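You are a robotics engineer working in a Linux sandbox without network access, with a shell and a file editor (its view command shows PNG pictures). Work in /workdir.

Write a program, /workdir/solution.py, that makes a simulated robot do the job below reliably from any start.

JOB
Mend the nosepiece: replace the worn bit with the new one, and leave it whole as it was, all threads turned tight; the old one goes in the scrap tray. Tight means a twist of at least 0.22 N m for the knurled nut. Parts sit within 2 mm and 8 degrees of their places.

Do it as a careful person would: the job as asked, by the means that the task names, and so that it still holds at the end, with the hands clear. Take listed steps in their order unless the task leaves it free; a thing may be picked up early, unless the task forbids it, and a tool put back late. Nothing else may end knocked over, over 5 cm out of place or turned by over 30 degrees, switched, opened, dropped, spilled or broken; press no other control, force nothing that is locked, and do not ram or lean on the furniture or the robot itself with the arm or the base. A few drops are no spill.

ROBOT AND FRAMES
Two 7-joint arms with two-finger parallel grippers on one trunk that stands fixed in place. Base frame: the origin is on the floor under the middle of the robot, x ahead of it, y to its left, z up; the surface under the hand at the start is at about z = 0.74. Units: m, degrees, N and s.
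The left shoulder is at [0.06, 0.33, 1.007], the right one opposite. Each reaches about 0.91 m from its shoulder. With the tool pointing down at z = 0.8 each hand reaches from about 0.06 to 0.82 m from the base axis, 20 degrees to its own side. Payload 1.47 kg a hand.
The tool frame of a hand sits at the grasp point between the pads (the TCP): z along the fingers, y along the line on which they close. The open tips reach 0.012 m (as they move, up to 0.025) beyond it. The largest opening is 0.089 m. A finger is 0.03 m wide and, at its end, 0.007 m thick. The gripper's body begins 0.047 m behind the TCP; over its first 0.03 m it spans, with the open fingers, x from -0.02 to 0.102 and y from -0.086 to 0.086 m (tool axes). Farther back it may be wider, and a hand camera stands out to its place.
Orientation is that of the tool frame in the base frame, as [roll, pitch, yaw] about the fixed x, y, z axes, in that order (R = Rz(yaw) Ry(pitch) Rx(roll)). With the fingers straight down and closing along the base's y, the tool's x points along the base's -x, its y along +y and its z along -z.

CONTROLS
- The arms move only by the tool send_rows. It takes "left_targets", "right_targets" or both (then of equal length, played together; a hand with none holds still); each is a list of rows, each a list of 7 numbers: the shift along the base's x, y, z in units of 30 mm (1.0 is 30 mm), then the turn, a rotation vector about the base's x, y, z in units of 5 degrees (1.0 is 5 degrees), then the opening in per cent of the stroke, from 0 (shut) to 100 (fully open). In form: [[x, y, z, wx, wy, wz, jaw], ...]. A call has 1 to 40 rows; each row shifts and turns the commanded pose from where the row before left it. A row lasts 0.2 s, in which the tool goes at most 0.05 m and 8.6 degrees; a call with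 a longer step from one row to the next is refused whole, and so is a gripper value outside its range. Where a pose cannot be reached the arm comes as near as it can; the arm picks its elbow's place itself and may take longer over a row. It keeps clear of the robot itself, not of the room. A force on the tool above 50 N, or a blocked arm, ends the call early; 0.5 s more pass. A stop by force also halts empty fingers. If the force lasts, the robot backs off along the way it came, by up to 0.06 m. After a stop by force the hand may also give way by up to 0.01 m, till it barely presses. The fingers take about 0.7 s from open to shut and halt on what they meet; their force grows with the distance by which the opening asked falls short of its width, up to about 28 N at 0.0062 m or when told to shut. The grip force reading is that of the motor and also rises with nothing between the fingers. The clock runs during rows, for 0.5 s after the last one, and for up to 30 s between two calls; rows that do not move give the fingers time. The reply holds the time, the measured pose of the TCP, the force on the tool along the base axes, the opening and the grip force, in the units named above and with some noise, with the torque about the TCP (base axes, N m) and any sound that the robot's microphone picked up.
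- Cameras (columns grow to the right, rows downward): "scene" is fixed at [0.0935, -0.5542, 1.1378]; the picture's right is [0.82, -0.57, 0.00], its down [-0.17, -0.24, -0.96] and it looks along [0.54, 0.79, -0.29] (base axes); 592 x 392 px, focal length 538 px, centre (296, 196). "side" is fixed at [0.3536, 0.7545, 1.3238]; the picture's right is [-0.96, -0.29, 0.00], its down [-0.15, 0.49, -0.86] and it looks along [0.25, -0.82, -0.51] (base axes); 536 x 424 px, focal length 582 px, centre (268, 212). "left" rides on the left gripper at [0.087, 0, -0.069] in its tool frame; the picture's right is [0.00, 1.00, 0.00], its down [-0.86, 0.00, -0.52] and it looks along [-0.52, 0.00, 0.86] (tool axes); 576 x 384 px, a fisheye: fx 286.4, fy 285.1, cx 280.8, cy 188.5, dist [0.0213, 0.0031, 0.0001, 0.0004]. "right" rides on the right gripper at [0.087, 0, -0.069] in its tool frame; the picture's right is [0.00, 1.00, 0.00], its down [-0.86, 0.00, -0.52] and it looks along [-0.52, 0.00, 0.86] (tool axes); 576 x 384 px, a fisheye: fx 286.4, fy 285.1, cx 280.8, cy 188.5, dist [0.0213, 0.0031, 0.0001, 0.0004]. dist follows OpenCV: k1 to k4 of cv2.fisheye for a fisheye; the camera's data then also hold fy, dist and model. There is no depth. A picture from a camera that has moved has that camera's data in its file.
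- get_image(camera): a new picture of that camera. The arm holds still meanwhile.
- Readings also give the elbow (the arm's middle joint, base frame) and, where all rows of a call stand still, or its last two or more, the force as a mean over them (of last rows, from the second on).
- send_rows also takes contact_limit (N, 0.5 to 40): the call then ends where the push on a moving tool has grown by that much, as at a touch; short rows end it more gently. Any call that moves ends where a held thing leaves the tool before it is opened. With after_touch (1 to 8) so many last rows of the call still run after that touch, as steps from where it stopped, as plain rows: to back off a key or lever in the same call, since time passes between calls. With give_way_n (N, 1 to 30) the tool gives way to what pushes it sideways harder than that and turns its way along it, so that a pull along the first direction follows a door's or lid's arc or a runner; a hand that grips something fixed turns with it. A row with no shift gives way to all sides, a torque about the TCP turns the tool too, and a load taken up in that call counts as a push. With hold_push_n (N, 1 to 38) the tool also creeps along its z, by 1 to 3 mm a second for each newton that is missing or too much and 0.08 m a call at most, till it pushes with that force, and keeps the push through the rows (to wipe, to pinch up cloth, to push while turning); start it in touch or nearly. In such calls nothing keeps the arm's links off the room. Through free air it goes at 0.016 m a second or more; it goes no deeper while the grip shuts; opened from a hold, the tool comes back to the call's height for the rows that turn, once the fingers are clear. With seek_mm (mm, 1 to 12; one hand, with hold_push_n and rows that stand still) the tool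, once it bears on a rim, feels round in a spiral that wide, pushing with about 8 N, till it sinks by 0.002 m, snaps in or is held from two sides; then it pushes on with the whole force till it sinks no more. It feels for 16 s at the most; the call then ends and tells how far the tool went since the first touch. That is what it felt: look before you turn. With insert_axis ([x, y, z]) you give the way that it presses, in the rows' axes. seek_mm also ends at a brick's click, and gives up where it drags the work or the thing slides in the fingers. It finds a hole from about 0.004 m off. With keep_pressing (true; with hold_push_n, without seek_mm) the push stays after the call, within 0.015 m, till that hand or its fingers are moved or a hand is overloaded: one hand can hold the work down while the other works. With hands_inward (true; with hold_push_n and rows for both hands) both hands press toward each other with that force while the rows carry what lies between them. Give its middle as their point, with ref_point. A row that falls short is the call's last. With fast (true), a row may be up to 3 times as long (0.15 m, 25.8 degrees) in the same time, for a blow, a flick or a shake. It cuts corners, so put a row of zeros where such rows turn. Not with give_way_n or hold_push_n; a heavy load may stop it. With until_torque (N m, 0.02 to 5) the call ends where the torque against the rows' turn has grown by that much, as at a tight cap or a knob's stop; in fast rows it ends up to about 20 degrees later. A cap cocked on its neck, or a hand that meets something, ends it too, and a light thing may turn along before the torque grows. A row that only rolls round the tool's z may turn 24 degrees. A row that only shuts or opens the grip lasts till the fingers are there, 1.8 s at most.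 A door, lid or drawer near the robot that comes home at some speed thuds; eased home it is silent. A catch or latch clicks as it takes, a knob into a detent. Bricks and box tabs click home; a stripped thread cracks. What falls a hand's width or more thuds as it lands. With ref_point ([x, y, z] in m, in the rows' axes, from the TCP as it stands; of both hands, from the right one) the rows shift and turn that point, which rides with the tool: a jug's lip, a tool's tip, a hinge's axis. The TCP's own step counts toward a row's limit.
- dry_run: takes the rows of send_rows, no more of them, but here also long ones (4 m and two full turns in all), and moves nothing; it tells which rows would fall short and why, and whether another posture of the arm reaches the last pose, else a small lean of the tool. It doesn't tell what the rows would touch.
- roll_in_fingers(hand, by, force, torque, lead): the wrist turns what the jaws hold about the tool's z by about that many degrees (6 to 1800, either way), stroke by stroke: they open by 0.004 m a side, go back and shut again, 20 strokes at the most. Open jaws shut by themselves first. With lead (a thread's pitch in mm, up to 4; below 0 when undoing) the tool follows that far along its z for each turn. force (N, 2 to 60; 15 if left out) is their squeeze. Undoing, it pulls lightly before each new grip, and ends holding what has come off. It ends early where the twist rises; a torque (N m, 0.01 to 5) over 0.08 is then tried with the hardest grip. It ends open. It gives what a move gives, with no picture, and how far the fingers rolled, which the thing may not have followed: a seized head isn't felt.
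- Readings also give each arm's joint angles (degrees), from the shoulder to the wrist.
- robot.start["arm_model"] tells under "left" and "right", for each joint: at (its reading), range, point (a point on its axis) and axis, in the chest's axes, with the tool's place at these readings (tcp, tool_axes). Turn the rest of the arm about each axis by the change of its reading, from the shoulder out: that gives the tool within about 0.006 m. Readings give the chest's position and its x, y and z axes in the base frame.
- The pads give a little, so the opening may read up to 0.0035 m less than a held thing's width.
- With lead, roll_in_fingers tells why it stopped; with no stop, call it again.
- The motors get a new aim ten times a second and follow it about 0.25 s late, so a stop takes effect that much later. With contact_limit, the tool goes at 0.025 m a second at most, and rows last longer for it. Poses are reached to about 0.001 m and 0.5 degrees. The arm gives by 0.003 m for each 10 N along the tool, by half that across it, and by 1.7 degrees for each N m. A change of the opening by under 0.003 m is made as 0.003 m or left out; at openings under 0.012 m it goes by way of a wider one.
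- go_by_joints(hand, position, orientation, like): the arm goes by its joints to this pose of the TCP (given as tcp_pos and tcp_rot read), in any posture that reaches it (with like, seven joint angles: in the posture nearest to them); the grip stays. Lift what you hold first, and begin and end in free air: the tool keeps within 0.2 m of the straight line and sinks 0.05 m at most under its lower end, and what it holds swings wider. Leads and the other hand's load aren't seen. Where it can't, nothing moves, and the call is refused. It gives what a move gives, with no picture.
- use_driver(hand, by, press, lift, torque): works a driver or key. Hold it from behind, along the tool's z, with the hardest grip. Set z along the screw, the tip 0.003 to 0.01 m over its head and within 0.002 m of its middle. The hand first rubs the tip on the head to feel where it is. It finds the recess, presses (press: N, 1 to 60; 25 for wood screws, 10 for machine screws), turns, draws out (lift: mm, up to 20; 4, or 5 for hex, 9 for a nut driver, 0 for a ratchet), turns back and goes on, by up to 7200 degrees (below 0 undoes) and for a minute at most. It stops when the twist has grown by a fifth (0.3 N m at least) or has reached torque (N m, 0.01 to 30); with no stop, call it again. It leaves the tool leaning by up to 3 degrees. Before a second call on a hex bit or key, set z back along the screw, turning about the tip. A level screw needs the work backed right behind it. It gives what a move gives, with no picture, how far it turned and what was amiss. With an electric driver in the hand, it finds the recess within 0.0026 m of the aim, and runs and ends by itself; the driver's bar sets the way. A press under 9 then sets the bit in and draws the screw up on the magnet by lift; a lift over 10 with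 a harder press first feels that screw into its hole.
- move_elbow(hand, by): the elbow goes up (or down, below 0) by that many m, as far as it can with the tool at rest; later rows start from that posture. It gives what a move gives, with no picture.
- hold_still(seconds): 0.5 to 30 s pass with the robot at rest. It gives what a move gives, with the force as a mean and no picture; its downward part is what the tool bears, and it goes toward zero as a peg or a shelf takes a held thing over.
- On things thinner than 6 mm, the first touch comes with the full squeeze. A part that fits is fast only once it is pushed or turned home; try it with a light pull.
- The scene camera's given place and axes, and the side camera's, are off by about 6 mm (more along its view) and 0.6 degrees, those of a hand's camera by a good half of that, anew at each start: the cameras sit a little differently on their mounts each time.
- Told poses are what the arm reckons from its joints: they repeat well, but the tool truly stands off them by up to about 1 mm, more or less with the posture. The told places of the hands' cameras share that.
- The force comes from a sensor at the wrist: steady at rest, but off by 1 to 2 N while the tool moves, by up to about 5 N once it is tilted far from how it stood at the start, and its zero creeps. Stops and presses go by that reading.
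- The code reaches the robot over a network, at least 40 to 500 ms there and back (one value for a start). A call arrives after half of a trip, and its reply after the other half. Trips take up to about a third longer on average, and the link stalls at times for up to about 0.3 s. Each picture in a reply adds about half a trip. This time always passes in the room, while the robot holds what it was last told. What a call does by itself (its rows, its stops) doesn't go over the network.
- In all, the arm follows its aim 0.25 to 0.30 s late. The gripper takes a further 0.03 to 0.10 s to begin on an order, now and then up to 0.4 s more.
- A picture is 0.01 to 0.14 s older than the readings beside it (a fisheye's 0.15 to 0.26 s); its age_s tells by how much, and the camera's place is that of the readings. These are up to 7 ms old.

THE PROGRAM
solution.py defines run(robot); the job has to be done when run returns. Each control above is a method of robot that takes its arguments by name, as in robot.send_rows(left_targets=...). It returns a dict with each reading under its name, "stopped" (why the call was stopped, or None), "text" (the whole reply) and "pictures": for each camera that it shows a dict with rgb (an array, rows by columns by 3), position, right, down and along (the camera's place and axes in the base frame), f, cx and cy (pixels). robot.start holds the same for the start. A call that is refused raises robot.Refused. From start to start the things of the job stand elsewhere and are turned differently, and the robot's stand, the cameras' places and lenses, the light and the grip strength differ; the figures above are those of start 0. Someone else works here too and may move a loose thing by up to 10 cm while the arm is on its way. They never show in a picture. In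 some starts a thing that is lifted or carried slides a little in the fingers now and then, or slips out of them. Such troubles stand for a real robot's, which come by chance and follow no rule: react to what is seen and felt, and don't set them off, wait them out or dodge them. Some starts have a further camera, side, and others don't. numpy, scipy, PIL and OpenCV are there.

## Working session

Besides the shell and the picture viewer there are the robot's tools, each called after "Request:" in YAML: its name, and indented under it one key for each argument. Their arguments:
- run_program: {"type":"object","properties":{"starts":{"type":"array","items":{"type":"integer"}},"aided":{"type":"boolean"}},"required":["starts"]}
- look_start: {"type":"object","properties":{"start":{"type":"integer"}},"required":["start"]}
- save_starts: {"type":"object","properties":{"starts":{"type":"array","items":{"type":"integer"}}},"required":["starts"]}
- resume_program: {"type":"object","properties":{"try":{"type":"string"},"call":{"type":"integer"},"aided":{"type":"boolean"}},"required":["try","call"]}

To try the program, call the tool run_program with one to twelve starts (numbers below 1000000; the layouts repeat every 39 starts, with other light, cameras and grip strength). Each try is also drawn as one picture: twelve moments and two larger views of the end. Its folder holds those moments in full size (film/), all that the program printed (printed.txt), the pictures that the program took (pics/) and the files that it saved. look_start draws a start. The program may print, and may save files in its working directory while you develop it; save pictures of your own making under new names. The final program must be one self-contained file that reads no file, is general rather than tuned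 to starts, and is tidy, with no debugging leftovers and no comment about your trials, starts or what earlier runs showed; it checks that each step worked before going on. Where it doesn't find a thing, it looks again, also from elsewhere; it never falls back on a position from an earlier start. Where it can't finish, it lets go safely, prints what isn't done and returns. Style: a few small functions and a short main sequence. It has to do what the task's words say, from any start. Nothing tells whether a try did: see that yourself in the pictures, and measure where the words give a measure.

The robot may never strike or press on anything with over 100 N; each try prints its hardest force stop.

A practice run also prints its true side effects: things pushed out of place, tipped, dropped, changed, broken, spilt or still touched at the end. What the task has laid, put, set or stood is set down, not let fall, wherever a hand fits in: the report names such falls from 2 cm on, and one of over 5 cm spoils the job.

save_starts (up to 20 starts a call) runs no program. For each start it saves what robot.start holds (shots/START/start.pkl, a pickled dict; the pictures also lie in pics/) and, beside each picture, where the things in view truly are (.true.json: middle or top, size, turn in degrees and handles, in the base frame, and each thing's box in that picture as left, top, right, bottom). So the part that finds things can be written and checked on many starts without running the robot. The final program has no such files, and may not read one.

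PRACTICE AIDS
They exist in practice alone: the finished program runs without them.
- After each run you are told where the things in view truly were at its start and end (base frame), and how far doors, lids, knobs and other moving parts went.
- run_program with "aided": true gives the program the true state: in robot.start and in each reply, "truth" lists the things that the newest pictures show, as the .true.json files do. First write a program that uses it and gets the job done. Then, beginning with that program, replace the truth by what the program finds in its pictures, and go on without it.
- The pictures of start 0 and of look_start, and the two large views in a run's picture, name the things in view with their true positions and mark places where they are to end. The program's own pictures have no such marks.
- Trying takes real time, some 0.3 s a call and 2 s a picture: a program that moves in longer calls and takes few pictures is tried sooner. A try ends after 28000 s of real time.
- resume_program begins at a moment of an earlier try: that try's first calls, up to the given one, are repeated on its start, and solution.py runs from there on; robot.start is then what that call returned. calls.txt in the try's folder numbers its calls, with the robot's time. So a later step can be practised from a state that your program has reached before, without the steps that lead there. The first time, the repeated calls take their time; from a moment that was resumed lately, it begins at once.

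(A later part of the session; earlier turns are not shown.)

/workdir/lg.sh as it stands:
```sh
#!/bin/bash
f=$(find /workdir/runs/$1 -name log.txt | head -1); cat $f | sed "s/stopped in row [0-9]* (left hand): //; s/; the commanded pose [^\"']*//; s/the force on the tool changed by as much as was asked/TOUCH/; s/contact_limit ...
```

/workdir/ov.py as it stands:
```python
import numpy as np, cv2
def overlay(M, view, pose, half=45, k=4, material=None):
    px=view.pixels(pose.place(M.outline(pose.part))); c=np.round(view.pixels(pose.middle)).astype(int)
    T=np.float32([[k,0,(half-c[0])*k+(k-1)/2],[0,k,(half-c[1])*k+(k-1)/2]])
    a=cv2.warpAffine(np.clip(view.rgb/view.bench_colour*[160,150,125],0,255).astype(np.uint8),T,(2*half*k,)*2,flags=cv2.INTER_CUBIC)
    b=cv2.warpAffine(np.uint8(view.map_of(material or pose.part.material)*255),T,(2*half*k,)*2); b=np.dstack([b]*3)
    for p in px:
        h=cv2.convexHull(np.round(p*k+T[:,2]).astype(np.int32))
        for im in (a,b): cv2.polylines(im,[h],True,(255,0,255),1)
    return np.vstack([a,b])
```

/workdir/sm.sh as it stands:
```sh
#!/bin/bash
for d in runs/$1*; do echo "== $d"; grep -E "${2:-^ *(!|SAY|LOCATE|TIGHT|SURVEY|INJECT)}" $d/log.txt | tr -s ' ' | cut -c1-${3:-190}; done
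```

```bash
cd /workdir && cat p3_hand.py dev.py
```

```text
# ---------------------------------------------------------------- moving

def attitude(yaw=0.0, lean=0.0, direction=0.0):
    """Fingers down, turned by yaw (0: camera toward the robot), then pointing by lean toward direction."""
    return np.array([yaw, *toward(direction) * lean])


def rotation(att):
    return (Rotation.from_rotvec([att[2], -att[1], 0], degrees=True)
            * Rotation.from_euler('yz', [180, att[0]], degrees=True))


def lean_needed(xy):
    """The lean away from the left shoulder that brings a place within reach, and its direction."""
    return np.clip((distance(xy, SHOULDER) - 0.69) * 290, 0, 50), bearing(np.subtract(xy[:2], SHOULDER))


def reaching(xy, yaw=0.0):
    return attitude(wrapped(yaw, 130), *lean_needed(xy))


class Hand:
    """One arm, moved in straight lines. It keeps track of the commanded pose and of what it holds."""

    def __init__(self, robot, side):
        self.robot, self.side, self.reading = robot, side, robot.start
        self.jaw, self.load, self.span = STROKE, None, 0.0
        self.aim, self.att = self.pos, attitude()
        self.take_pose(0)

    @property
    def pos(self):
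        return np.array(self.reading[self.side + '_tcp_pos'])

    @property
    def rot(self):
        return Rotation.from_euler('xyz', self.reading[self.side + '_tcp_rot'], degrees=True)

    @property
    def opening(self):
        return self.reading[self.side + '_opening']

    @property
    def twist(self):
        """The torque against a clockwise turn about the vertical, in N m."""
        return self.reading[self.side + '_torque'][2]

    def take_pose(self, near_yaw, share=1.0):
        """Takes the measured pose for the commanded one, or a share of their difference."""
        fingers = self.rot.apply(UP)
        att = attitude(0, np.degrees(np.arccos(np.clip(-fingers[2], -1, 1))), bearing(fingers))
        att[0] = wrapped(-(rotation(att).inv() * self.rot).as_rotvec(degrees=True)[2], near_yaw)
        self.aim, self.att = self.aim + share * (self.pos - self.aim), self.att + share * (att - self.att)

    def send(self, rows, **limits):
        jaw = float(np.clip(self.jaw / STROKE * 100, 0, 100))
        rows = [[*map(float, row), jaw] for row in rows]
        self.reading = self.robot.send_rows(**{self.side + '_targets': rows}, **limits)
        return self.reading['stopped']

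    def check_load(self, stop):
        if self.load and ('left the tool' in (stop or '') or abs(self.opening - self.span) > 0.003):
            raise Slipped(f'the {self.load.name} slipped')

    def move(self, to=None, att=None, step=0.03, turn=8.0, **limits):
        """Goes to a pose, by step and turn a row. Returns whether one of the limits ended the move."""
        to = self.aim if to is None else np.array(to, float)
        att = self.att if att is None else att
        misses = 0
        while misses < 3:
            shift, swing = to - self.aim, att - self.att
            rolls_only = np.linalg.norm(shift) < 0.004 and np.linalg.norm(swing[1:]) < 1
            angle = abs(swing[0]) + np.linalg.norm(swing[1:])
            count = int(max(np.linalg.norm(shift) / step, angle / (turn if rolls_only else min(turn, 8)))) + 1
            sent = min(count, 40)
            way = [rotation(self.att + swing * i / count) for i in range(sent + 1)]
            stop = self.send([[*shift / count / 0.03, *(b * a.inv()).as_rotvec(degrees=True) / 5]
                              for a, b in zip(way, way[1:])], **limits)
            self.aim, self.att = self.aim + shift * sent / count, self.att + swing * sent / count
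            force = np.linalg.norm(self.reading[self.side + '_ft_force'])
            astray = (np.linalg.norm(self.pos - self.aim) > 0.0025 + 0.0004 * force
                      or (self.rot * way[-1].inv()).magnitude() > np.radians(3))
            self.take_pose(self.att[0] - swing[0] * sent / count / 2, 1 if stop or astray else 0.3 * (force < 2))
            self.check_load(stop)
            if stop and 'left the tool' not in stop:
                if not limits:
                    raise Trouble(stop)
                return True
            misses += bool(stop or astray)
            if sent == count and not (stop or astray):
                return False
        raise OutOfReach('the arm does not reach its pose')

    def to_height(self, z, **options):
        return self.move([*self.aim[:2], z], **options)

    def grip(self, opening=0.0):
        self.jaw = opening
        self.send([[0] * 6])
        self.span = self.opening

    def let_go(self):
        self.load = None
        self.grip(self.opening + 0.016)

    def seek(self, push, width_mm):
        """Presses down and feels round for a hole. Returns whether the load is then held from the sides."""
        stop = self.send([[0] * 6] * 5, hold_push_n=push, seek_mm=width_mm, insert_axis=[0, 0, -1])
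        self.take_pose(self.att[0])
        self.check_load(stop)
        return stop is not None



# ================= development only =================
import pickle as _pickle, builtins as _b, functools as _ft, time as _time, random as _random
np.set_printoptions(suppress=True, precision=4, linewidth=250)
_log = open('log.txt', 'w'); _S = dict(truth={}, t=0, n=0, finds=[], job=None, depth=0)
def _p(*a): _b.print(*a, file=_log, flush=True)
def print(*a): _b.print(*a); _p('SAY', *a)
_NAMES = ('jaw head', 'knurled nut', 'guide tube', 'return spring', 'worn bit', 'new bit', 'scrap tray')
def _tr(name):
    t = _S['truth'].get(name)
    return t and f"{name} {t['centre']} y{t['yaw']} t{t['tilt']} @{t['at']}"
class _Robot:
    def __init__(s, r): s.r = r; s.start = r.start; s.Refused = r.Refused; s.note(r.start)
    def note(s, r):
        for t in r.get('truth', []):
            if 'centre' in t and t['name'] in _NAMES: _S['truth'][t['name']] = {**t, 'at': r.get('time_s', _S['t'])}
    def get_image(s, **k):
        r = s.r.get_image(**k); _S['n'] += 1; s.note(r); return r
    def show(s, tag, r):
        _S['n'] += 1; _S['t'] = r['time_s']
        ex = [l[:160] for l in r['text'].split('\n') if l and not l.startswith(('left_', 'left joints allow', 'right', 'chest', 'time_s', 'truth'))]
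        j = _S['job']; att = ''
        if j: 
            h = Hand.__new__(Hand); h.side = 'left'; h.reading = r; h.aim = h.pos; h.att = attitude(130); h.take_pose(130); att = np.round(h.att, 1)
        _p('  ' * _S['depth'], f"#{_S['n']} {r['time_s']}", tag, r['left_tcp_pos'], att, 'F', r['left_ft_force'], 'Tz', r['left_torque'][2], 'op', r['left_opening'], r['left_gripper_force'], 'J', *[int(a) for a in r['left_joint angles'][:3]], ex or '')
    def send_rows(s, **k):
        rows = k.get('left_targets'); j = _S['job']
        if rows and j and j.hand.load and INJECT: k = _inject(j, k)
        r = s.r.send_rows(**k)
        s.show(f"{len(rows or [])}r " + ' '.join(f'{a}={b}' for a, b in k.items() if 'targets' not in a and a != 'insert_axis'), r); return r
    def go_by_joints(s, **k):
        r = s.r.go_by_joints(**k); s.show('joints', r); _p(r['left_joint angles']); return r
INJECT = {}
def _inject(job, k):
    """Opens the fingers part way through a move, to practise the recovery."""
    rows = k['left_targets']; name = job.hand.load.name; d = np.array(rows)[:, :3].sum(0) * 0.03
    if 'hold_push_n' in k or len(rows) < 3 or INJECT.get(name, 0) <= 0 or np.linalg.norm(d) < 0.02: return k
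    if _rng.random() < _S['rate'] * np.linalg.norm(d * [1.5, 1.5, 1]):
        i = _rng.randrange(1, len(rows))
        if 'contact_limit' in k: i = _rng.randrange(1, len(rows) // 2 + 1)
        INJECT[name] -= 1; w = min(100, (job.hand.opening + 0.008) / STROKE * 100)
        _p('INJECT', name, i, len(rows), np.round(job.hand.pos + d * i / len(rows) - [*job.nose, 0], 3))
        more = rows[i:i + 3]
        k = dict(left_targets=rows[:i] + [r[:6] + [w] for r in more] + [[0] * 6 + [w]] * 2 + [[0] * 7] * 4)
    return k
def _wrap(name):
    f = globals()[name]
    @_ft.wraps(f)
    def g(job, *a, **k):
        _p('  ' * _S['depth'], '>', name, *[getattr(x, 'name', None) or getattr(getattr(x, 'part', None), 'name', None) or (x if not callable(x) else '') for x in a]); _S['depth'] += 1
        try: r = f(job, *a, **k)
        except Exception as e: _p('  ' * _S['depth'], '! ', name, repr(e)); raise
        finally: _S['depth'] -= 1
        if name == 'survey': _p('SURVEY', job.nose, job.turn, job.bench, job.mount, job.feed_heading, job.bench_colour, _tr('guide tube'))
        elif name in ('feel_top', 'feed_heading', 'find_tray', 'free_spot', 'close_on', 'spring_stayed'): _p('  ' * _S['depth'], '<', name, r, _tr('scrap tray') if name == 'find_tray' else _tr('jaw head') if name == 'feed_heading' else _tr('return spring') if name == 'spring_stayed' else '')
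        elif name == 'tighten': job.look(); _p('TIGHT', _tr('knurled nut'))
        return r
    globals()[name] = g
for _n in 'survey feed_heading find find_tray free_spot feel_top close_on set_down bring_into_the_open tip_over fetch fetch_new_bit unscrew tighten spring_stayed draw_tube insert take_off put_on scrap_worn_bit withdraw'.split(): _wrap(_n)
_locate = locate
def locate(views, part, xy, half, bench, ruled_out):
    t0 = _time.time(); p = _locate(views, part, xy, half, bench, ruled_out); t = _S['truth'].get(part.name); j = _S['job']
    e = p and t and np.round((p.place([0.008 * (part is JAW_HEAD), 0, part.length / 2]) - t['centre']) * 1000, 1)
    _p('LOCATE', part.name, half, p and f'm {p.match:.2f} {p.values[:3]} {np.round(p.values[3:])}', 'err', e, _tr(part.name), f'{_time.time() - t0:.1f}s')
    _S['finds'].append(dict(part=part.name, pics=[v.picture for v in views], xy=np.array(xy), half=half, truth=dict(_S['truth']), t=_S['t'], mount=j.mount, bench=bench, colour=j.bench_colour, nose=j.nose, turn=j.turn))
    return p
_run, _Job = run, Job
class Job(_Job):
    def __init__(s, robot): _Job.__init__(s, robot); _S['job'] = s
def run(robot):
    global _rng
    _rng = _random.Random(str(robot.start['left_tcp_pos']) + str(robot.start['pictures']['left']['rgb'].sum()))
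    if 'SETUP' in globals(): SETUP()
    try: _run(_Robot(robot))
    finally: _pickle.dump(_S['finds'], open('finds.pkl', 'wb'))
```

```bash
cd /workdir && cat p4_job.py
```

```text
# ---------------------------------------------------------------- the workplace

class Job:
    """The working hand and what it has learnt of the workplace."""

    def __init__(self, robot):
        self.robot, self.hand = robot, Hand(robot, 'left')
        self.bench, self.bench_colour, self.mount = 0.74, None, np.zeros(6)
        self.nose = self.turn = self.feed_heading = self.tray = None
        self.places = {}    # where each loose part was last seen or let go
        self.decoys = []    # places where something only looked like a part
        self.tops = {}      # height of each part's top in the whole nosepiece

    def look(self):
        self.hand.send([[0] * 6])
        picture = self.robot.get_image(camera='left')['pictures']['left']
        return View(picture, self.mount, self.bench_colour)

    def rise(self):
        if self.hand.aim[2] < self.bench + TRAVEL - 0.005:
            self.hand.to_height(self.bench + TRAVEL, step=0.01 if self.hand.load else 0.02)

    def travel(self, xy, att=None, opening=None):
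        """Rises, then goes over a place."""
        self.rise()
        if opening is not None:
            self.hand.jaw = opening
        pose = dict(to=[*xy[:2], self.bench + TRAVEL], att=self.hand.att if att is None else att)
        try:
            self.hand.move(**pose, step=0.02 if self.hand.load else 0.03, turn=23)
        except OutOfReach:
            self.restore_posture()
            self.hand.move(**pose, step=0.02)

    def restore_posture(self):
        """Goes over the front of the bench with the elbow upright; it drifts, most of all in a far lean."""
        self.rise()
        self.hand.reading = self.robot.go_by_joints(hand='left', position=[0.52, 0.1, self.bench + 0.28],
                                                    orientation=[180, 0, 180], like=POSTURE)
        self.hand.take_pose(0)

    def look_round(self, xy):
        """Three views of a place, from all sides."""
        views = []
        for yaw in (0, 120, 240) if self.hand.att[0] < 120 else (240, 120, 0):
            self.travel(xy, reaching(xy, yaw), STROKE)
            views.append(self.look())
        return views

    def lookouts(self, first):
        """Places from which to search: the given one, then others round the nose, the nearest first."""
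        others = [self.nose + offset for offset in product((0.02, -0.16, -0.33), np.linspace(-0.44, 0.44, 5))]
        others = [xy for xy in others if 0.24 < distance(xy, SHOULDER) < 0.8]
        return [first] + sorted(others, key=lambda xy: distance(xy, first))

    def on_plate(self, point, margin=0.0):
        return np.all(abs(turned(point[:2] - self.nose, -self.turn)) < BOLTS[0] + 0.01 + margin)


def survey(job):
    """Finds the nosepiece, calibrates the camera on its plate and feels how high it stands."""
    hand = job.hand
    Hand(job.robot, 'right').move([0.25, -0.5, 1.15])
    job.restore_posture()
    for xy in np.array([[0.52, 0.1], [0.58, 0.25], [0.56, -0.05], [0.42, 0.1]]):
        hand.move([*xy, job.bench + 0.28], attitude())
        view = job.look()
        job.bench_colour = np.median(view.rgb[10:150, 100:-100].reshape(-1, 3), 0)
        score, xy, turn = spot_fixture(view, xy + [0.1, 0], 0.3, job.bench + PLATE, range(-45, 46, 3))
        if score < 0.6 or distance(xy, SHOULDER) > 0.71:
            continue
        views = job.look_round(xy)
        if fit := calibrate(views, xy, turn, job.bench + PLATE):
            job.mount, job.nose, job.turn = fit
            break
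    else:
        raise Trouble('the nosepiece was not found')
    top = feel_top(job, JAW_HEAD, depth=0.03)
    if top is None:
        raise Trouble('the jaw head was not felt on the nosepiece')
    job.bench = top - JAW_HEAD.seat - JAW_HEAD.length
    job.mount, job.nose, job.turn = calibrate(views, job.nose, job.turn, job.bench + PLATE) or fit
    job.feed_heading = feed_heading(job, top)


def feed_heading(job, top):
    """Which way the feed tube of the jaw head on the nose points."""
    views = job.look_round(job.nose)
    middle = [*job.nose, top - JAW_HEAD.length + JAW_HEAD.middle]
    poses = [refined(views, Pose(JAW_HEAD, np.r_[middle, heading, 0, 0]), [0, 0, 0, 12, 0, 0], 5)
             for heading in range(0, 360, 30)]
    return wrapped(max(poses, key=lambda pose: pose.match).heading, 130)


def sightings(job, part):
    """Searches from where a loose part was last, then farther afield. Yields its likely poses with their views."""
    seen = list(job.decoys)

    def ruled_out(point):
        return (distance(point, job.nose) < 0.025 or distance(point, SHOULDER) > 0.87
                or part is TUBE and job.on_plate(point) or any(distance(point, xy) < 0.015 for xy in seen))

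    for xy in job.lookouts(job.places[part]):
        with suppress(OutOfReach):
            overview = job.look_round(xy)
            for half in (0.04, 0.2, 0.2):
                pose, views = locate(overview, part, xy, half, job.bench, ruled_out), overview
                if pose and pose.match > 0.6 * part.match and distance(pose.middle, xy) > 0.04:
                    spot, views = pose.middle, job.look_round(pose.middle)
                    pose = locate(views, part, spot, 0.04, job.bench, ruled_out)
                    seen.append(spot)
                if pose:
                    seen.append(pose.middle)
                    yield pose, views


def find(job, part):
    """The pose of a loose part and the views of it; a doubtful sighting is taken last, and only once."""
    doubtful = []
    for pose, views in sightings(job, part):
        if pose.match > part.match:
            break
        doubtful.append((pose, views))
    else:
        pose, views = max(doubtful, key=lambda sighting: sighting[0].match, default=(None, None))
        if pose is None or pose.match < 0.7 * part.match:
            raise Trouble(f'the {part.name} was not found')
        job.decoys.append(pose.middle)
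    job.places[part] = pose.middle[:2]
    return pose, views


def find_tray(job):
    for xy in job.lookouts(job.nose + [-0.1, -0.17] if job.tray is None else job.tray[0]):
        for _ in range(2):
            job.travel(xy, reaching(xy, 30), None if job.hand.load else STROKE)
            tray = spot_tray(job.look(), xy, job.bench)
            if tray is None:
                break
            xy = tray[0]
            if abs(np.sort(tray[1]) - [0.1, 0.13]).max() < 0.012:
                job.tray = tray
                return xy
    raise Trouble('the scrap tray was not found')


def free_spot(job, wish, before=0.045, beside=(0.045, 0.045)):
    """The place nearest to a wish where the bench is bare: so far before and behind, to the right and left."""
    cells = np.round(np.array([before, *beside]) / 0.005).astype(int)
    for xy in job.lookouts(wish):
        job.travel(xy)
        points = grid(xy, 0.35, 0.005, job.bench)
        bare = np.uint8(hull([job.look()], 'bench', points) > 0.5)
        room = cv2.erode(bare, np.ones((2 * cells[0] + 1, cells[1] + cells[2] + 1)), anchor=(cells[1], cells[0]))
        spots = [p for p in points[room > 0][:, :2] if p[0] < job.nose[0] - 0.1 and not awkward(job, p)]
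        if spots:
            return min(spots, key=lambda p: distance(p, wish))
    raise Trouble('there is no room on the bench')


def awkward(job, point):
    """Whether the hand cannot come straight down on a place with any turn."""
    return distance(point, job.nose) < 0.12 or distance(point, SHOULDER) > 0.7


def feel_top(job, part, depth=0.008):
    """The height of the part's top on the nose, felt with the fingertips; None if it is not there."""
    hand = job.hand
    job.travel(job.nose, attitude(), part.feeler)
    hand.grip(part.feeler)
    lowest = job.bench + part.seat + part.length - depth
    if not hand.move([*job.nose, lowest + FINGER], step=0.003, contact_limit=2.5):
        return None
    top = hand.pos[2] - FINGER
    hand.move([*job.nose, hand.pos[2] + 0.004])
    return top


# ---------------------------------------------------------------- handling loose parts

def close_on(job, part, point, att, width, touch_down=False):
    """Comes down with open fingers and grips. Returns whether something of that width is held.

    With touch_down the fingertips feel for what the part lies on and grip just over it.
    Without a width, whatever the fingers catch will do.
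    """
    hand = job.hand
    if distance(point, hand.aim) > 0.003 or np.linalg.norm(att - hand.att) > 3:
        job.travel(point, att, (width or 0.05) + 0.016)
    hand.grip((width or 0.05) + 0.016)
    if distance(point, job.nose) > 0.12:
        hand.move([*point[:2], max(point[2] + 0.06, job.bench + 0.12)], att)
    touched = hand.move(point - UP * 0.012 * touch_down, att, step=0.004, contact_limit=3)
    if touched and hand.pos[2] > point[2] + 0.006:
        return False
    if touch_down:
        hand.to_height(hand.pos[2] + 0.0008 + finger_reach(width or 0.01) - finger_reach(hand.opening))
    hand.grip()
    if abs(hand.opening - width) < 0.003 if width else hand.opening > 0.002:
        hand.load = part
        return True
    hand.let_go()
    return False


def finger_reach(opening):
    return np.interp(opening, [0.025, 0.036, 0.05, 0.065, STROKE], [0.0254, 0.0246, 0.023, 0.02, 0.0123])


def lift(job):
    job.hand.to_height(job.hand.aim[2] + 0.025, step=0.004)
    job.rise()


def set_down(job, xy):
    """Lowers the load over a place till it rests, and lets go."""
    hand = job.hand
    job.travel(xy)
    hand.to_height(job.bench + hand.load.length + FINGER + 0.02, step=0.02)
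    if not hand.to_height(job.bench + 0.01, step=0.003, contact_limit=2.5):
        raise Trouble('the bench was not felt')
    job.places[hand.load] = hand.pos[:2]
    hand.let_go()
    job.rise()


def park(job):
    row = {JAW_HEAD: 0.21, TUBE: 0.14, NUT: 0.07, SPRING: 0.0}
    wish = job.nose + ([-0.13, row[job.hand.load]] if job.hand.load in row else [-0.22, 0.05])
    set_down(job, free_spot(job, wish))


def bring_into_the_open(job, pose):
    """Takes a part, however it stands or lies, from beside the nose or from far off to the free bench."""
    point, direction = pose.middle.copy(), bearing(pose.middle[:2] - job.nose)
    lean, outward = lean_needed(point)
    if lean > 3:
        att = attitude(outward + 180, lean, outward)
    else:
        att = attitude(wrapped(direction + 180, 130))
        point[:2] += toward(direction) * 0.008
    tips = rotation(att).apply(UP) * FINGER
    point[2] = support(job, pose) + 0.015 * np.sin(np.radians(lean)) + 0.012 * pose.upright * (pose.part is TUBE)
    if close_on(job, pose.part, point - tips + UP * 0.003 * pose.upright, att, None, touch_down=not pose.upright):
        lift(job)
        park(job)


def support(job, pose):
    """Height of what a part rests on."""
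    z = pose.middle[2] - (pose.part.middle if pose.upright else pose.part.radius)
    return job.bench if z < job.bench + 0.005 else z


def pick_lying(job, pose, along, width):
    """Grips a lying part so far from its foot, with the camera toward its top end."""
    point = pose.place([0.008 * (pose.part is JAW_HEAD), 0, along])
    point[2] = support(job, pose) + FINGER
    return close_on(job, pose.part, point, attitude(wrapped(pose.heading + 180, 130)), width, touch_down=True)


def tip_over(job):
    """Sets the load down with the fingers nearly level, so that it is turned by a right angle."""
    hand, part = job.hand, job.hand.load
    lift(job)
    job.travel(hand.aim, attitude(0 if hand.att[0] < 90 else 180))
    spot = free_spot(job, job.nose + [-0.25, -0.02], 0.085, (0.05, 0.22))
    job.travel(spot, attitude(TIP_DIRECTION + 180))
    hand.move([*spot, job.bench + 0.13], attitude(TIP_DIRECTION + 180, 80 if part is TUBE else 72, TIP_DIRECTION))
    set_down(job, hand.aim)
    job.restore_posture()


def pick_standing(job, pose):
    part = pose.part
    point = np.r_[pose.middle[:2], support(job, pose) + part.hold]
    return close_on(job, part, point, reaching(point, pose.heading), part.width)


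def fetch(job, part):
    """Finds a part and grips it upright; one that has fallen is first stood up again."""
    for _ in range(TRIES):
        pose, views = find(job, part)
        if awkward(job, pose.middle):
            bring_into_the_open(job, pose)
        elif not pose.upright:
            if part is NUT:     # a nut that has been tipped from upside down has its top this way
                pose.values[3] = TIP_DIRECTION + wrapped(2 * (pose.heading - TIP_DIRECTION), 0) / 2
            if pick_lying(job, pose, 0.033 if part is TUBE else 0.017, 0.038 if part is JAW_HEAD else part.width):
                tip_over(job)
        elif pick_standing(job, pose):
            if not (part is NUT and upside_down(views, pose)):
                return lift(job)
            tip_over(job)
    raise Trouble(f'the {part.name} could not be picked up')


def fetch_new_bit(job):
    """Grips the new bit. Returns the attitude that holds it upright, and its foot in the tool's axes."""
    hand = job.hand
    for _ in range(TRIES):
        pose, _ = find(job, NEW_BIT)
        if pose.upright:
            lean, outward = lean_needed(pose.middle)
            lean, foot = max(lean, 30), np.r_[pose.middle[:2], job.bench + 0.008]
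            att = attitude(outward + 180, lean, outward)
            held = close_on(job, NEW_BIT, foot + UP * 0.042 - rotation(att).apply(UP) * 0.012, att, NEW_BIT.width)
            outward = lean_needed(job.nose)[1]
        elif awkward(job, pose.middle):
            bring_into_the_open(job, pose)
            continue
        else:
            held = pick_lying(job, pose, 0.045, NEW_BIT.width)
            lean, outward, foot = 90, -75, np.r_[pose.place([0, 0, 0])[:2], support(job, pose) + 0.004]
        if held:
            foot = hand.rot.inv().apply(foot - hand.pos) * [1, 0, 1]
            lift(job)
            if abs(hand.opening - NEW_BIT.width) < 0.0012:
                return attitude(outward + 180, lean, outward), foot
            park(job)
    raise Trouble('the new bit could not be picked up')


# ---------------------------------------------------------------- work on the nose

def grip_on_nose(job, part, top):
    yaw = feed_heading(job, top) if part is JAW_HEAD else 0
    return close_on(job, part, np.r_[job.nose, top - part.length + part.hold], attitude(yaw), part.width)


def unscrew(job):
    """Turns the gripped nut in half turns till a light pull takes it off its thread."""
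    hand, z = job.hand, job.hand.aim[2]
    for _ in range(14):
        hand.move([*job.nose, z + 0.001], attitude(180), turn=15)
        if not hand.to_height(z + 0.011, step=0.002, contact_limit=5):
            return
        hand.load, z = None, min(z + 0.0006, job.bench + NUT.seat + NUT.hold)
        regrip_nut(job, z, 0)
        hand.load = NUT
    raise Trouble('the nut does not come off')


def regrip_nut(job, z, yaw):
    """Opens, turns back and grips again. Returns the torque reading of the free hand."""
    hand = job.hand
    hand.grip(NUT.width + 0.01)
    hand.move([*job.nose, z], attitude(yaw), turn=23)
    zero = hand.twist
    hand.grip()
    return zero


def twist_home(job, z):
    """Turns the nut in small steps, reading the twist at rest after each. Returns the greatest."""
    hand, zero, greatest = job.hand, regrip_nut(job, z, 90), 0.0
    for yaw in range(88, 20, -2):
        hand.move(att=attitude(yaw))
        greatest = max(greatest, hand.twist - zero)
        if greatest > TIGHT * 1.6:
            break
    return greatest


def tighten(job):
    """Runs the loose nut down its thread in half turns, then twists it well beyond what is asked."""
    hand, z, twist = job.hand, job.bench + NUT.seat + NUT.hold, 0.0
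    for _ in range(14):
        regrip_nut(job, z, 180)
        if hand.move([*job.nose, z - 0.001], attitude(0), turn=10, until_torque=0.1):
            twist = twist_home(job, z)
            if twist > TIGHT * 1.2:
                break
        z = max(z - 0.00075, job.tops[NUT] - NUT.length + NUT.hold)
    hand.let_go()
    top = feel_top(job, NUT)
    if twist <= TIGHT * 1.2 or top is None or abs(top - job.tops[NUT]) > 0.0015:
        raise Trouble('the nut did not come tight on its seat')
    print(f'The nut is tightened with {twist:.2f} N m.')


def spring_stayed(job):
    view = job.look()
    side = (view.eye[:2] - job.nose) / distance(view.eye, job.nose) * SPRING.radius
    points = np.array([[[*job.nose + side, job.bench + SPRING.seat + s] for s in np.linspace(0.012, 0.02, 9)]])
    return view.sample(view.map_of('blue'), points).mean() > 0.3


def draw_tube(job):
    """Twists the gripped tube up off the spring, which otherwise tends to come along inside it."""
    hand, z = job.hand, job.hand.aim[2]
    for _ in range(TRIES):
        hand.move([*job.nose, z + 0.028], attitude(180), step=0.0012)
        hand.move([*job.nose, z + 0.045], attitude(0))
        if spring_stayed(job):
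            return
        insert(job, np.r_[job.nose, z])
    raise Trouble('the spring does not stay behind when the guide tube is drawn')


def insert(job, goal):
    """Lowers the load till the TCP is at the goal, feeling round for the hole. Returns whether it went in."""
    hand = job.hand
    push = {JAW_HEAD: 20, SPRING: 3}.get(hand.load, 6)
    xy = goal[:2]
    for width_mm in (2.5, 2.5, 4, 6):
        hand.move([*xy, goal[2] - 0.002], step=0.003, contact_limit=3)
        bears_at = hand.pos[2]
        if bears_at < goal[2] + 0.0015 and hand.load is not JAW_HEAD:
            return True
        held = hand.seek(push, width_mm)
        if hand.pos[2] < goal[2] + 0.0015 or held and hand.pos[2] > bears_at - 0.002:
            return True
        xy = hand.pos[:2]
    return False


def clear_hand(job):
    """After a setback: what has slipped onto the nose stays there; what is still held is parked."""
    hand = job.hand
    if hand.load:
        job.places[hand.load] = hand.pos[:2]
        hand.grip()
        if hand.opening < 0.002 or distance(hand.pos, job.nose) < 0.02 and hand.pos[2] < job.bench + 0.165:
            hand.let_go()
    job.restore_posture()
    if hand.load:
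        park(job)


def persisting(job, part, attempt):
    """Repeats an attempt till it returns True."""
    upset = False
    for _ in range(TRIES):
        try:
            if upset:
                clear_hand(job)
            upset = False
            if attempt():
                return
        except (Slipped, OutOfReach) as setback:
            print(f'Trying again: {setback}.')
            upset = True
    raise Trouble(f'the {part.name} could not be put in its place')


def take_off(job, part):
    def attempt():
        top = feel_top(job, part)
        if top is None and part not in job.tops:
            raise Trouble(f'the {part.name} is not on the nose')
        job.tops.setdefault(part, top)
        if top is None:
            return True
        if not grip_on_nose(job, part, top):
            return False
        {NUT: unscrew, TUBE: draw_tube}.get(part, lift)(job)
        job.travel(job.hand.aim, attitude())
        park(job)
        return True

    persisting(job, part, attempt)


def put_on(job, part):
    """Brings a part onto the nose, and feels that it sits as high as before (the nut: on its thread's start)."""
    hand, tried = job.hand, []
    seated = job.bench + NUT.seat + NUT.length if part is NUT else job.tops.get(part, job.tops[WORN_BIT])

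    def attempt():
        top = feel_top(job, part) if tried else None
        tried.append(top)
        att, foot = attitude(job.feed_heading if part is JAW_HEAD else 0), UP * part.hold
        if top is not None:
            if abs(top - seated) < 0.0015 and (part is not JAW_HEAD or abs(feed_heading(job, top) - att[0]) < 4):
                return True
            if not grip_on_nose(job, part, top):
                return False
            hand.to_height(hand.aim[2] + 0.012, step=0.003)
            hand.move(att=att)
        elif part is NEW_BIT:
            att, foot = fetch_new_bit(job)
        else:
            fetch(job, part)
        goal = np.r_[job.nose, job.bench + part.seat] - rotation(att).apply(foot)
        if top is None:
            job.travel(goal, att)
        job.places[part] = job.nose
        if insert(job, goal):
            hand.let_go()
        if np.linalg.norm(att[1:]) > 55:
            job.restore_posture()
        if hand.load:
            park(job)
        return False

    job.places.setdefault(part, job.nose + [0.04, -0.1])
    persisting(job, part, attempt)


def in_tray(job, pose):
    middle, sides, heading = job.tray
    ends = pose.place([[0, 0, 0], [0, 0, pose.part.length]])
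    return np.all(abs(turned(ends[:, :2] - middle, -heading)) < sides / 2) and ends[:, 2].max() < job.bench + 0.024


def scrap_worn_bit(job):
    """Draws the worn bit with the hand leaning one way and lays it in the tray with it leaning the other."""
    hand, laid = job.hand, []

    def attempt():
        top = None if laid else feel_top(job, WORN_BIT)
        job.tops.setdefault(WORN_BIT, top)
        if top is not None:
            att, beyond, lean = attitude(0, 45, 0), 0.016, 40
            point = np.r_[job.nose, top - 0.04] - rotation(att).apply(UP) * beyond
            if not close_on(job, WORN_BIT, point, att, WORN_BIT.width):
                return False
        else:
            pose, _ = find(job, WORN_BIT)
            find_tray(job)
            if in_tray(job, pose):
                return True
            if awkward(job, pose.middle):
                return bring_into_the_open(job, pose)
            if not pick_lying(job, pose, 0.036, WORN_BIT.width):
                return False
            beyond, lean = 0.021, 0
        lift(job)
        tray = find_tray(job)
        att = attitude(120, max(lean, lean_needed(tray)[0]), -60)
        spot = tray - rotation(att).apply(UP)[:2] * beyond
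        job.travel(spot, att)
        set_down(job, spot)
        laid.append(spot)
        job.restore_posture()
        return False

    job.places[WORN_BIT] = job.nose
    persisting(job, WORN_BIT, attempt)


def withdraw(job):
    """Puts down whatever is still held and takes the hand out of the way."""
    for action in (lambda: job.hand.load and park(job), lambda: job.travel([0.45, 0.25], attitude(), STROKE)):
        try:
            action()
        except (Trouble, job.robot.Refused) as trouble:
            print(f'While withdrawing: {trouble}')


def run(robot):
    job = Job(robot)
    stack = (JAW_HEAD, NUT, TUBE, SPRING)
    steps = [('find the nosepiece', survey),
             *[(f'take off the {part.name}', take_off, part) for part in stack],
             ('lay the worn bit in the scrap tray', scrap_worn_bit),
             *[(f'put on the {part.name}', put_on, part) for part in (NEW_BIT, SPRING, TUBE, NUT)],
             ('tighten the nut', tighten),
             ('put on the jaw head', put_on, JAW_HEAD)]
    for done, (_, step, *arguments) in enumerate(steps):
        try:
            step(job, *arguments)
        except (Trouble, robot.Refused) as trouble:
            print(f'Stopped: {trouble}. Not done: ' + '; '.join(name for name, *_ in steps[done:]) + '.')
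            break
    else:
        print('The nosepiece is mended and the worn bit lies in the scrap tray.')
    withdraw(job)
```

```bash
cd /workdir && ./sm.sh 032_start0 '^ *(!|SAY|LOCATE|TIGHT|SURVEY|INJECT|>|<)' 200 | head -120
```

```text
== runs/032_start0
 > survey
 > feel_top jaw head
 < feel_top 0.8925 
 > feed_heading 0.8925
 < feed_heading 0.0 jaw head [0.641, 0.105, 0.872] y-90.0 t0 @34.0
SURVEY [0.6338 0.105 ] 0.1287486873350602 0.7394999999999999 [ 0.0003 0.003 -0.0038 -0.0003 0.0005 0.0003] 0.0 [159. 151. 126.] guide tube [0.633, 0.105, 0.835] y-90.0 t0 @34.0
 > take_off jaw head
 > feel_top jaw head
 < feel_top 0.8926999999999999 
 > feed_heading 0.8926999999999999
 < feed_heading -0.75 jaw head [0.641, 0.105, 0.871] y-90.0 t0 @52.1
 > close_on jaw head [0.6338 0.105 0.8787] [-0.75 0. 0. ] 0.022
 < close_on True 
 > free_spot [0.5038 0.315 ]
 < free_spot [0.5038 0.315 ] 
 > set_down [0.5038 0.315 ]
 > take_off knurled nut
 > feel_top knurled nut
 < feel_top 0.8229 
 > close_on knurled nut [0.6338 0.105 0.8339] [0. 0. 0.] 0.036
 < close_on True 
 > unscrew
 > free_spot [0.5038 0.175 ]
 < free_spot [0.5038 0.175 ] 
 > set_down [0.5038 0.175 ]
 > take_off guide tube
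 > feel_top guide tube
 < feel_top 0.8621 
 > close_on guide tube [0.6338 0.105 0.8511] [0. 0. 0.] 0.0187
 < close_on True 
 > draw_tube
 > spring_stayed
 < spring_stayed True return spring [0.633, 0.105, 0.82] y-89.0 t0 @211.2
 > free_spot [0.5038 0.245 ]
 < free_spot [0.5038 0.245 ] 
 > set_down [0.5038 0.245 ]
 > take_off return spring
 > feel_top return spring
 < feel_top 0.8302999999999999 
 > close_on return spring [0.6338 0.105 0.8448] [0. 0. 0.] 0.012
 < close_on True 
INJECT return spring 1 9 [-0. 0.001 0.88 ]
SAY Trying again: the return spring slipped.
 > feel_top return spring
 < feel_top 0.8308 
 > close_on return spring [0.6338 0.105 0.8453] [0. 0. 0.] 0.012
 < close_on True 
 > free_spot [0.5038 0.105 ]
INJECT return spring 5 7 [-0.093 -0. 0.959]
 ! free_spot Slipped('the return spring slipped')
SAY Trying again: the return spring slipped.
 > feel_top return spring
 < feel_top None 
 > scrap_worn_bit
 > feel_top worn bit
 < feel_top 0.8774 
 > close_on worn bit [0.6225 0.105 0.8487] [ 0. 45. 0.] 0.006
 < close_on True 
 > find_tray
INJECT worn bit 7 10 [-0.074 -0.119 0.959]
 ! find_tray Slipped('the worn bit slipped')
SAY Trying again: the worn bit slipped.
 > feel_top worn bit
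 < feel_top None 
 > find worn bit
LOCATE worn bit 0.04 None err None worn bit [0.617, 0.005, 0.744] y-66.0 t93 @348.1 0.1s
LOCATE worn bit 0.2 m 0.65 [0.6236 0.008 0.7425] [-155. 89. 0.] err [ 6.6 3. -1.5] worn bit [0.617, 0.005, 0.744] y-66.0 t93 @348.1 0.5s
LOCATE worn bit 0.04 m 0.69 [0.619 0.0056 0.7429] [-156. 92. 0.] err [ 2. 0.6 -1.1] worn bit [0.617, 0.005, 0.744] y-66.0 t93 @357.5 0.6s
 > find_tray
 < find_tray [ 0.5438 -0.095 ] scrap tray [0.543, -0.095, 0.754] y-90.0 t0 @360.6
 > bring_into_the_open worn bit
 > close_on worn bit [ 0.6178 -0.0023 0.7645] [81.5314 0. 0. ] None
 < close_on False 
 > feel_top worn bit
 < feel_top None 
 > find worn bit
LOCATE worn bit 0.04 m 0.61 [0.614 0.0031 0.744 ] [-156. 92. 0.] err [-3. -1.9 -0. ] worn bit [0.617, 0.005, 0.744] y-66.0 t93 @401.6 0.6s
 > find_tray
 < find_tray [ 0.5438 -0.095 ] scrap tray [0.543, -0.095, 0.754] y-90.0 t0 @409.3
 > bring_into_the_open worn bit
 > close_on worn bit [ 0.6125 -0.0047 0.7645] [79.0017 0. 0. ] None
 < close_on False 
 > feel_top worn bit
 < feel_top None 
 > find worn bit
LOCATE worn bit 0.04 m 0.63 [0.6223 0.0068 0.744 ] [-156. 91. 0.] err [ 5.3 1.8 -0. ] worn bit [0.617, 0.005, 0.744] y-66.0 t93 @448.7 0.5s
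 > find_tray
 < find_tray [ 0.5438 -0.095 ] scrap tray [0.543, -0.095, 0.754] y-90.0 t0 @456.3
 > bring_into_the_open worn bit
 > close_on worn bit [ 0.6213 -0.0012 0.7645] [83.2978 0. 0. ] None
 < close_on False 
 > feel_top worn bit
 < feel_top None 
 > find worn bit
LOCATE worn bit 0.04 m 0.71 [0.6187 0.0051 0.744 ] [-156. 93. 0.] err [1.7 0.1 0. ] worn bit [0.617, 0.005, 0.744] y-66.0 t93 @495.7 0.5s
 > find_tray
 < find_tray [ 0.5438 -0.095 ] scrap tray [0.543, -0.095, 0.754] y-90.0 t0 @503.3
 > bring_into_the_open worn bit
 > close_on worn bit [ 0.6175 -0.0028 0.7645] [81.4051 0. 0. ] None
 < close_on False 
 > feel_top worn bit
 < feel_top None 
 > find worn bit
LOCATE worn bit 0.04 m 0.61 [0.6246 0.0079 0.7436] [-155. 90. 0.] err [ 7.6 2.9 -0.4] worn bit [0.617, 0.005, 0.744] y-66.0 t93 @542.4 0.5s
 > find_tray
 < find_tray [ 0.5438 -0.095 ] scrap tray [0.543, -0.095, 0.754] y-90.0 t0 @550.0
 > bring_into_the_open worn bit
 > close_on worn bit [ 0.6238 -0.0001 0.7645] [84.5726 0. 0. ] None
 < close_on False 
 > feel_top worn bit
 < feel_top None 
 > find worn bit
LOCATE worn bit 0.04 m 0.63 [0.6213 0.0102 0.7436] [-153. 92. 0.] err [ 5.3 2.2 -0.4] worn bit [0.616, 0.008, 0.744] y-66.0 t93 @589.2 0.5s
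 > find_tray
 < find_tray [ 0.5438 -0.095 ] scrap tray [0.543, -0.095, 0.754] y-90.0 t0 @596.9
 > bring_into_the_open worn bit
 > close_on worn bit [0.6202 0.0023 0.7645] [82.4619 0. 0. ] None
 < close_on False 
 > feel_top worn bit
```

```bash
cd /workdir && ./lg.sh 032_start0 | grep -n -A14 'bring_into_the_open' | head -50; ls runs/032_start0 runs/032_start0/pics | head -30; cat tools.py t10.py
```

```text
253:   > bring_into_the_open worn bit
254-     > close_on worn bit [ 0.6178 -0.0023 0.7645] [81.5314 0. 0. ] None
255-       #200 362.9 7r [0.6174, -0.0027, 0.959] [81.4 -0.2 -0.2] F [-0.4, -0.5, -0.1] Tz -0.02 op 0.066 0.1 J 33 38 -3 
256-       #201 363.8 1r [0.6173, -0.0027, 0.9593] [81.2 -0.1 -0.2] F [-0.5, -0.4, 0.1] Tz -0.01 op 0.066 0.0 J 33 38 -3 
257-       #202 372.5 40r cl=3 [0.6181, -0.0021, 0.7988] [81.2 -0.2 -0.2] F [-0.3, -0.6, 0.2] Tz -0.01 op 0.066 0.1 J 33 45 -4 
258-       #203 375.2 12r cl=3 [0.6182, -0.0024, 0.7678] [81.3 0.3 -0.2] F [-0.8, 0.0, 0.9] Tz 0.01 op 0.066 0.1 J 33 48 -3 ["TOUCH's line, as far along as the tool go"]
259-       #204 376.1 1r [0.6179, -0.0024, 0.7739] [81.3 0.2 -0.2] F [-0.5, -0.5, 0.1] Tz -0.02 op 0.066 0.1 J 33 47 -3 
260-       #205 377.6 1r [0.618, -0.0024, 0.774] [81.7 0.2 -0.2] F [-0.2, -0.5, -0.1] Tz -0.01 op 0.0 22.0 J 33 47 -3 
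261-       #206 378.6 1r [0.618, -0.0024, 0.774] [81.7 0.2 -0.2] F [-0.5, -0.7, 0.0] Tz -0.01 op 0.0161 0.1 J 33 47 -3 
262-     < close_on False 
263-   > feel_top worn bit
264-     #207 381.3 10r [0.6177, -0.0023, 0.9593] [81.7 0.2 -0.2] F [-0.4, -0.3, 0.0] Tz -0.02 op 0.0161 0.0 J 32 37 -2 
265-     #208 384.2 11r [0.6333, 0.1055, 0.9585] [0.2 0.4 0.1] F [-0.4, -0.6, -0.2] Tz 0.0 op 0.0 22.9 J 15 29 7 
266-     #209 385.0 1r [0.6333, 0.1051, 0.9587] [0.3 0.4 0.2] F [-0.5, -0.5, 0.0] Tz -0.01 op 0.0 22.7 J 15 29 7 
267-     #210 390.1 22r cl=2.5 [0.6334, 0.1053, 0.8949] [0.3 0.4 0.2] F [-0.8, -0.7, 0.1] Tz -0.01 op 0.0 22.8 J 15 31 7 
--
282:   > bring_into_the_open worn bit
283-     > close_on worn bit [ 0.6125 -0.0047 0.7645] [79.0017 0. 0. ] None
284-       #224 411.6 7r [0.6127, -0.0038, 0.9606] [79.2 0.1 -0.2] F [-0.5, -0.2, 0.3] Tz -0.01 op 0.066 0.1 J 32 36 -2 
285-       #225 412.5 1r [0.6124, -0.0041, 0.9603] [79. 0.1 -0.1] F [-0.4, -0.3, 0.3] Tz 0.0 op 0.066 0.0 J 32 36 -2 
286-       #226 421.1 40r cl=3 [0.6125, -0.004, 0.7999] [79. -0. -0.1] F [-0.5, -0.7, 0.2] Tz -0.01 op 0.066 0.0 J 33 44 -3 
287-       #227 423.8 12r cl=3 [0.6129, -0.004, 0.7679] [79. 0.1 -0.1] F [-0.9, -0.3, 0.7] Tz 0.0 op 0.066 0.0 J 33 47 -3 ["TOUCH's line, as far along as the tool go"]
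288-       #228 424.7 1r [0.6127, -0.0037, 0.7737] [79. 0.1 -0.1] F [-0.4, 0.1, 0.0] Tz -0.01 op 0.066 0.0 J 33 47 -3 
289-       #229 425.9 1r [0.6127, -0.0037, 0.7736] [79. 0.1 -0.1] F [-0.5, -0.2, -0.1] Tz -0.01 op 0.0 22.5 J 33 47 -3 
290-       #230 427.0 1r [0.6127, -0.0037, 0.7736] [79. 0.1 -0.1] F [-0.5, -0.3, 0.0] Tz -0.01 op 0.0161 0.0 J 33 47 -3 
291-     < close_on False 
292-   > feel_top worn bit
293-     #231 429.9 10r [0.612, -0.0042, 0.96] [79. 0.1 -0.1] F [-0.8, 0.0, 0.3] Tz -0.01 op 0.0161 0.0 J 32 36 -1 
294-     #232 432.6 10r [0.6337, 0.1052, 0.9592] [-0.2 0.2 -0. ] F [-0.6, -0.5, -0.2] Tz -0.01 op 0.0 22.8 J 15 29 7 
295-     #233 433.5 1r [0.6338, 0.105, 0.9595] [0. 0.2 0. ] F [-0.5, -0.3, -0.2] Tz -0.01 op 0.0 23.6 J 15 29 7 
296-     #234 438.6 22r cl=2.5 [0.6339, 0.105, 0.8926] [-0.1 0.2 -0. ] F [-0.6, -0.4, 0.2] Tz -0.01 op 0.0 22.8 J 15 32 8 
--
311:   > bring_into_the_open worn bit
312-     > close_on worn bit [ 0.6213 -0.0012 0.7645] [83.2978 0. 0. ] None
313-       #248 458.7 7r [0.6213, 0.0004, 0.9589] [83.5 0.1 -0. ] F [-0.5, -0.4, 0.0] Tz -0.01 op 0.066 0.0 J 32 38 -4 
314-       #249 459.6 1r [0.6211, 0.0001, 0.9591] [83.3 0.1 -0. ] F [-0.6, -0.5, 0.1] Tz 0.0 op 0.066 0.1 J 32 38 -3 
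315-       #250 468.2 40r cl=3 [0.6218, -0.0002, 0.7992] [83.3 0.1 -0. ] F [-0.8, -0.6, 0.0] Tz -0.01 op 0.066 0.0 J 33 46 -4 
316-       #251 470.9 12r cl=3 [0.6218, -0.0005, 0.7677] [83.3 0.2 -0. ] F [-1.1, 0.1, 1.1] Tz 0.0 op 0.066 0.1 J 33 49 -4 ["TOUCH's line, as far along as the tool go"]
317-       #252 471.8 1r [0.6217, -0.0003, 0.774] [83.3 0.1 -0. ] F [-0.8, -0.3, 0.0] Tz -0.01 op 0.066 0.1 J 33 48 -3 
318-       #253 473.0 1r [0.6216, -0.0003, 0.7737] [83.3 0.1 -0. ] F [-0.7, -0.5, 0.0] Tz 0.0 op 0.0 22.2 J 33 48 -3 
319-       #254 474.1 1r [0.6216, -0.0003, 0.7737] [83.3 0.1 -0. ] F [-0.8, -0.4, 0.1] Tz -0.01 op 0.0161 0.2 J 33 48 -3 
320-     < close_on False 
321-   > feel_top worn bit
322-     #255 476.8 10r [0.6215, 0.0, 0.9591] [83.4 0.2 -0. ] F [-0.3, -0.2, 0.1] Tz -0.01 op 0.0161 0.1 J 32 38 -3 
323-     #256 479.8 11r [0.6333, 0.105, 0.9588] [0. 0. 0.1] F [-0.6, -0.6, 0.1] Tz 0.0 op 0.0 22.7 J 15 29 7 
324-     #257 480.7 1r [0.6334, 0.1052, 0.9589] [0. 0. 0.1] F [-0.6, -0.6, 0.2] Tz -0.01 op 0.0 22.9 J 15 29 7 
325-     #258 485.8 22r cl=2.5 [0.6335, 0.1054, 0.8946] [-0.1 -0.1 0.1] F [-0.5, -0.5, 0.5] Tz 0.0 op 0.0 22.6 J 15 32 8 
--
340:   > bring_into_the_open worn bit
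341-     > close_on worn bit [ 0.6175 -0.0028 0.7645] [81.4051 0. 0. ] None
runs/032_start0:
calls.txt
film
film.png
finds.pkl
log.txt
pics
printed.txt
solution.py

runs/032_start0/pics:
000_left.json
000_left.png
000_right.json
000_right.png
000_scene.json
000_scene.png
000_side.json
000_side.png
006_left.json
006_left.png
009_left.json
009_left.png
013_left.json
013_left.png
016_left.json
016_left.png
026_left.json
026_left.png
030_left.json
import pickle, json, numpy as np, cv2, glob, os
def load(s): return pickle.load(open(f'/workdir/shots/{s}/start.pkl','rb'))
def truth(s):
    d={}
    for f in glob.glob(f'/workdir/shots/{s}/pics/*.true.json'):
        for t in json.load(open(f))['things']:
            if 'centre' in t: d[t['name']]=t
    return d
def save(name,rgb): cv2.imwrite(f'/workdir/v/{name}.png',np.ascontiguousarray(rgb[...,::-1]))
def grid(ims,n):
    h=max(i.shape[0] for i in ims); w=max(i.shape[1] for i in ims)
    r=(len(ims)+n-1)//n
    o=np.zeros((r*h,n*w,3),np.uint8)
    for k,i in enumerate(ims): o[k//n*h:k//n*h+i.shape[0],k%n*w:k%n*w+i.shape[1]]=i
    return o
def pic(path):
    p=json.load(open(path[:-4]+'.json')); p['rgb']=cv2.imread(path)[...,::-1].copy(); return p
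def project(p,P):
    P=np.asarray(P,float); d=P-np.array(p['position']); x,y,z=d@np.array(p['right']),d@np.array(p['down']),d@np.array(p['along'])
    if p.get('model')=='fisheye':
        r=np.hypot(x,y)+1e-12; th=np.arctan2(r,z); k=p['dist']; t2=th*th
        s=th*(1+t2*(k[0]+t2*(k[1]+t2*(k[2]+t2*k[3]))))/r
        return np.stack([p['cx']+p['f']*x*s,p['cy']+p['fy']*y*s],-1)
    return np.stack([p['cx']+p['f']*x/z,p['cy']+p['f']*y/z],-1)
def warp(p,o,ex,ey,nx,ny):
    u,v=np.meshgrid(np.arange(nx),np.arange(ny))
    P=np.array(o)+u[...,None]*np.array(ex)+v[...,None]*np.array(ey)
    uv=project(p,P).astype(np.float32)
    return cv2.remap(p['rgb'],uv[...,0],uv[...,1],cv2.INTER_CUBIC)
def top(p,c,z,half=0.1,res=0.00025,step=0.01):
    n=int(2*half/res)
    im=warp(p,[c[0]+half,c[1]+half,z],[0,-res,0],[-res,0,0],n,n)
    for k in np.arange(-half,half+1e-9,step):
        i=int(round((half-k)/res))
        cv2.line(im,(i,0),(i,6),(255,255,0),1);cv2.line(im,(0,i),(6,i),(255,255,0),1)
        cv2.putText(im,f'{k*1000:.0f}',(i-8,18),0,0.3,(255,255,0));cv2.putText(im,f'{k*1000:.0f}',(8,i+3),0,0.3,(255,255,0))
    return im
def elev(p,c,z0,z1,half=0.03,res=0.0002):
    d=np.array(c)-np.array(p['position'][:2]); d/=np.linalg.norm(d); r=np.array([d[1],-d[0],0])
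    im=warp(p,np.array([c[0],c[1],z1])-r*half,r*res,[0,0,-res],int(2*half/res),int((z1-z0)/res))
    for z in np.arange(z0,z1,0.005):
        i=int(round((z1-z)/res)); cv2.line(im,(0,i),(6,i),(255,255,0),1); cv2.putText(im,f'{z*1000:.0f}',(8,i+3),0,0.3,(255,255,0))
    for k in np.arange(-half,half,0.005):
        i=int(round((half+k)/res)); cv2.line(im,(i,0),(i,6 if abs(k)>1e-6 else 16),(255,255,0),1)
    return im
import pickle, sys, numpy as np, cv2
import main as M
from tools import save, grid
from ov import overlay
P={p.name:p for p in (M.JAW_HEAD,M.NUT,M.TUBE,M.SPRING,M.WORN_BIT,M.NEW_BIT)}
out=[]
for a in sys.argv[1:]:
    run,name,i,half=a.split(','); half=int(half)
    f=[f for f in pickle.load(open(f'runs/{run}/finds.pkl','rb')) if f['part']==name][int(i)]
    vs=[M.View(p,f['mount'],f['colour']) for p in f['pics']]
    p=M.locate(vs,P[name],f['xy'],f['half'],f['bench'],lambda p:M.distance(p,f['nose'])<0.025); print(a,p and (p.match,p.values.round(4)),f['truth'][name]['centre'],f['truth'][name]['tilt'])
    if p is None: p=M.Pose(P[name],np.array([*f['truth'][name]['centre'],0,0,0.]))
    out.append(np.hstack([overlay(M,v,p,half=half,k=120//half) for v in vs]))
save('ov',grid(out,2))
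```

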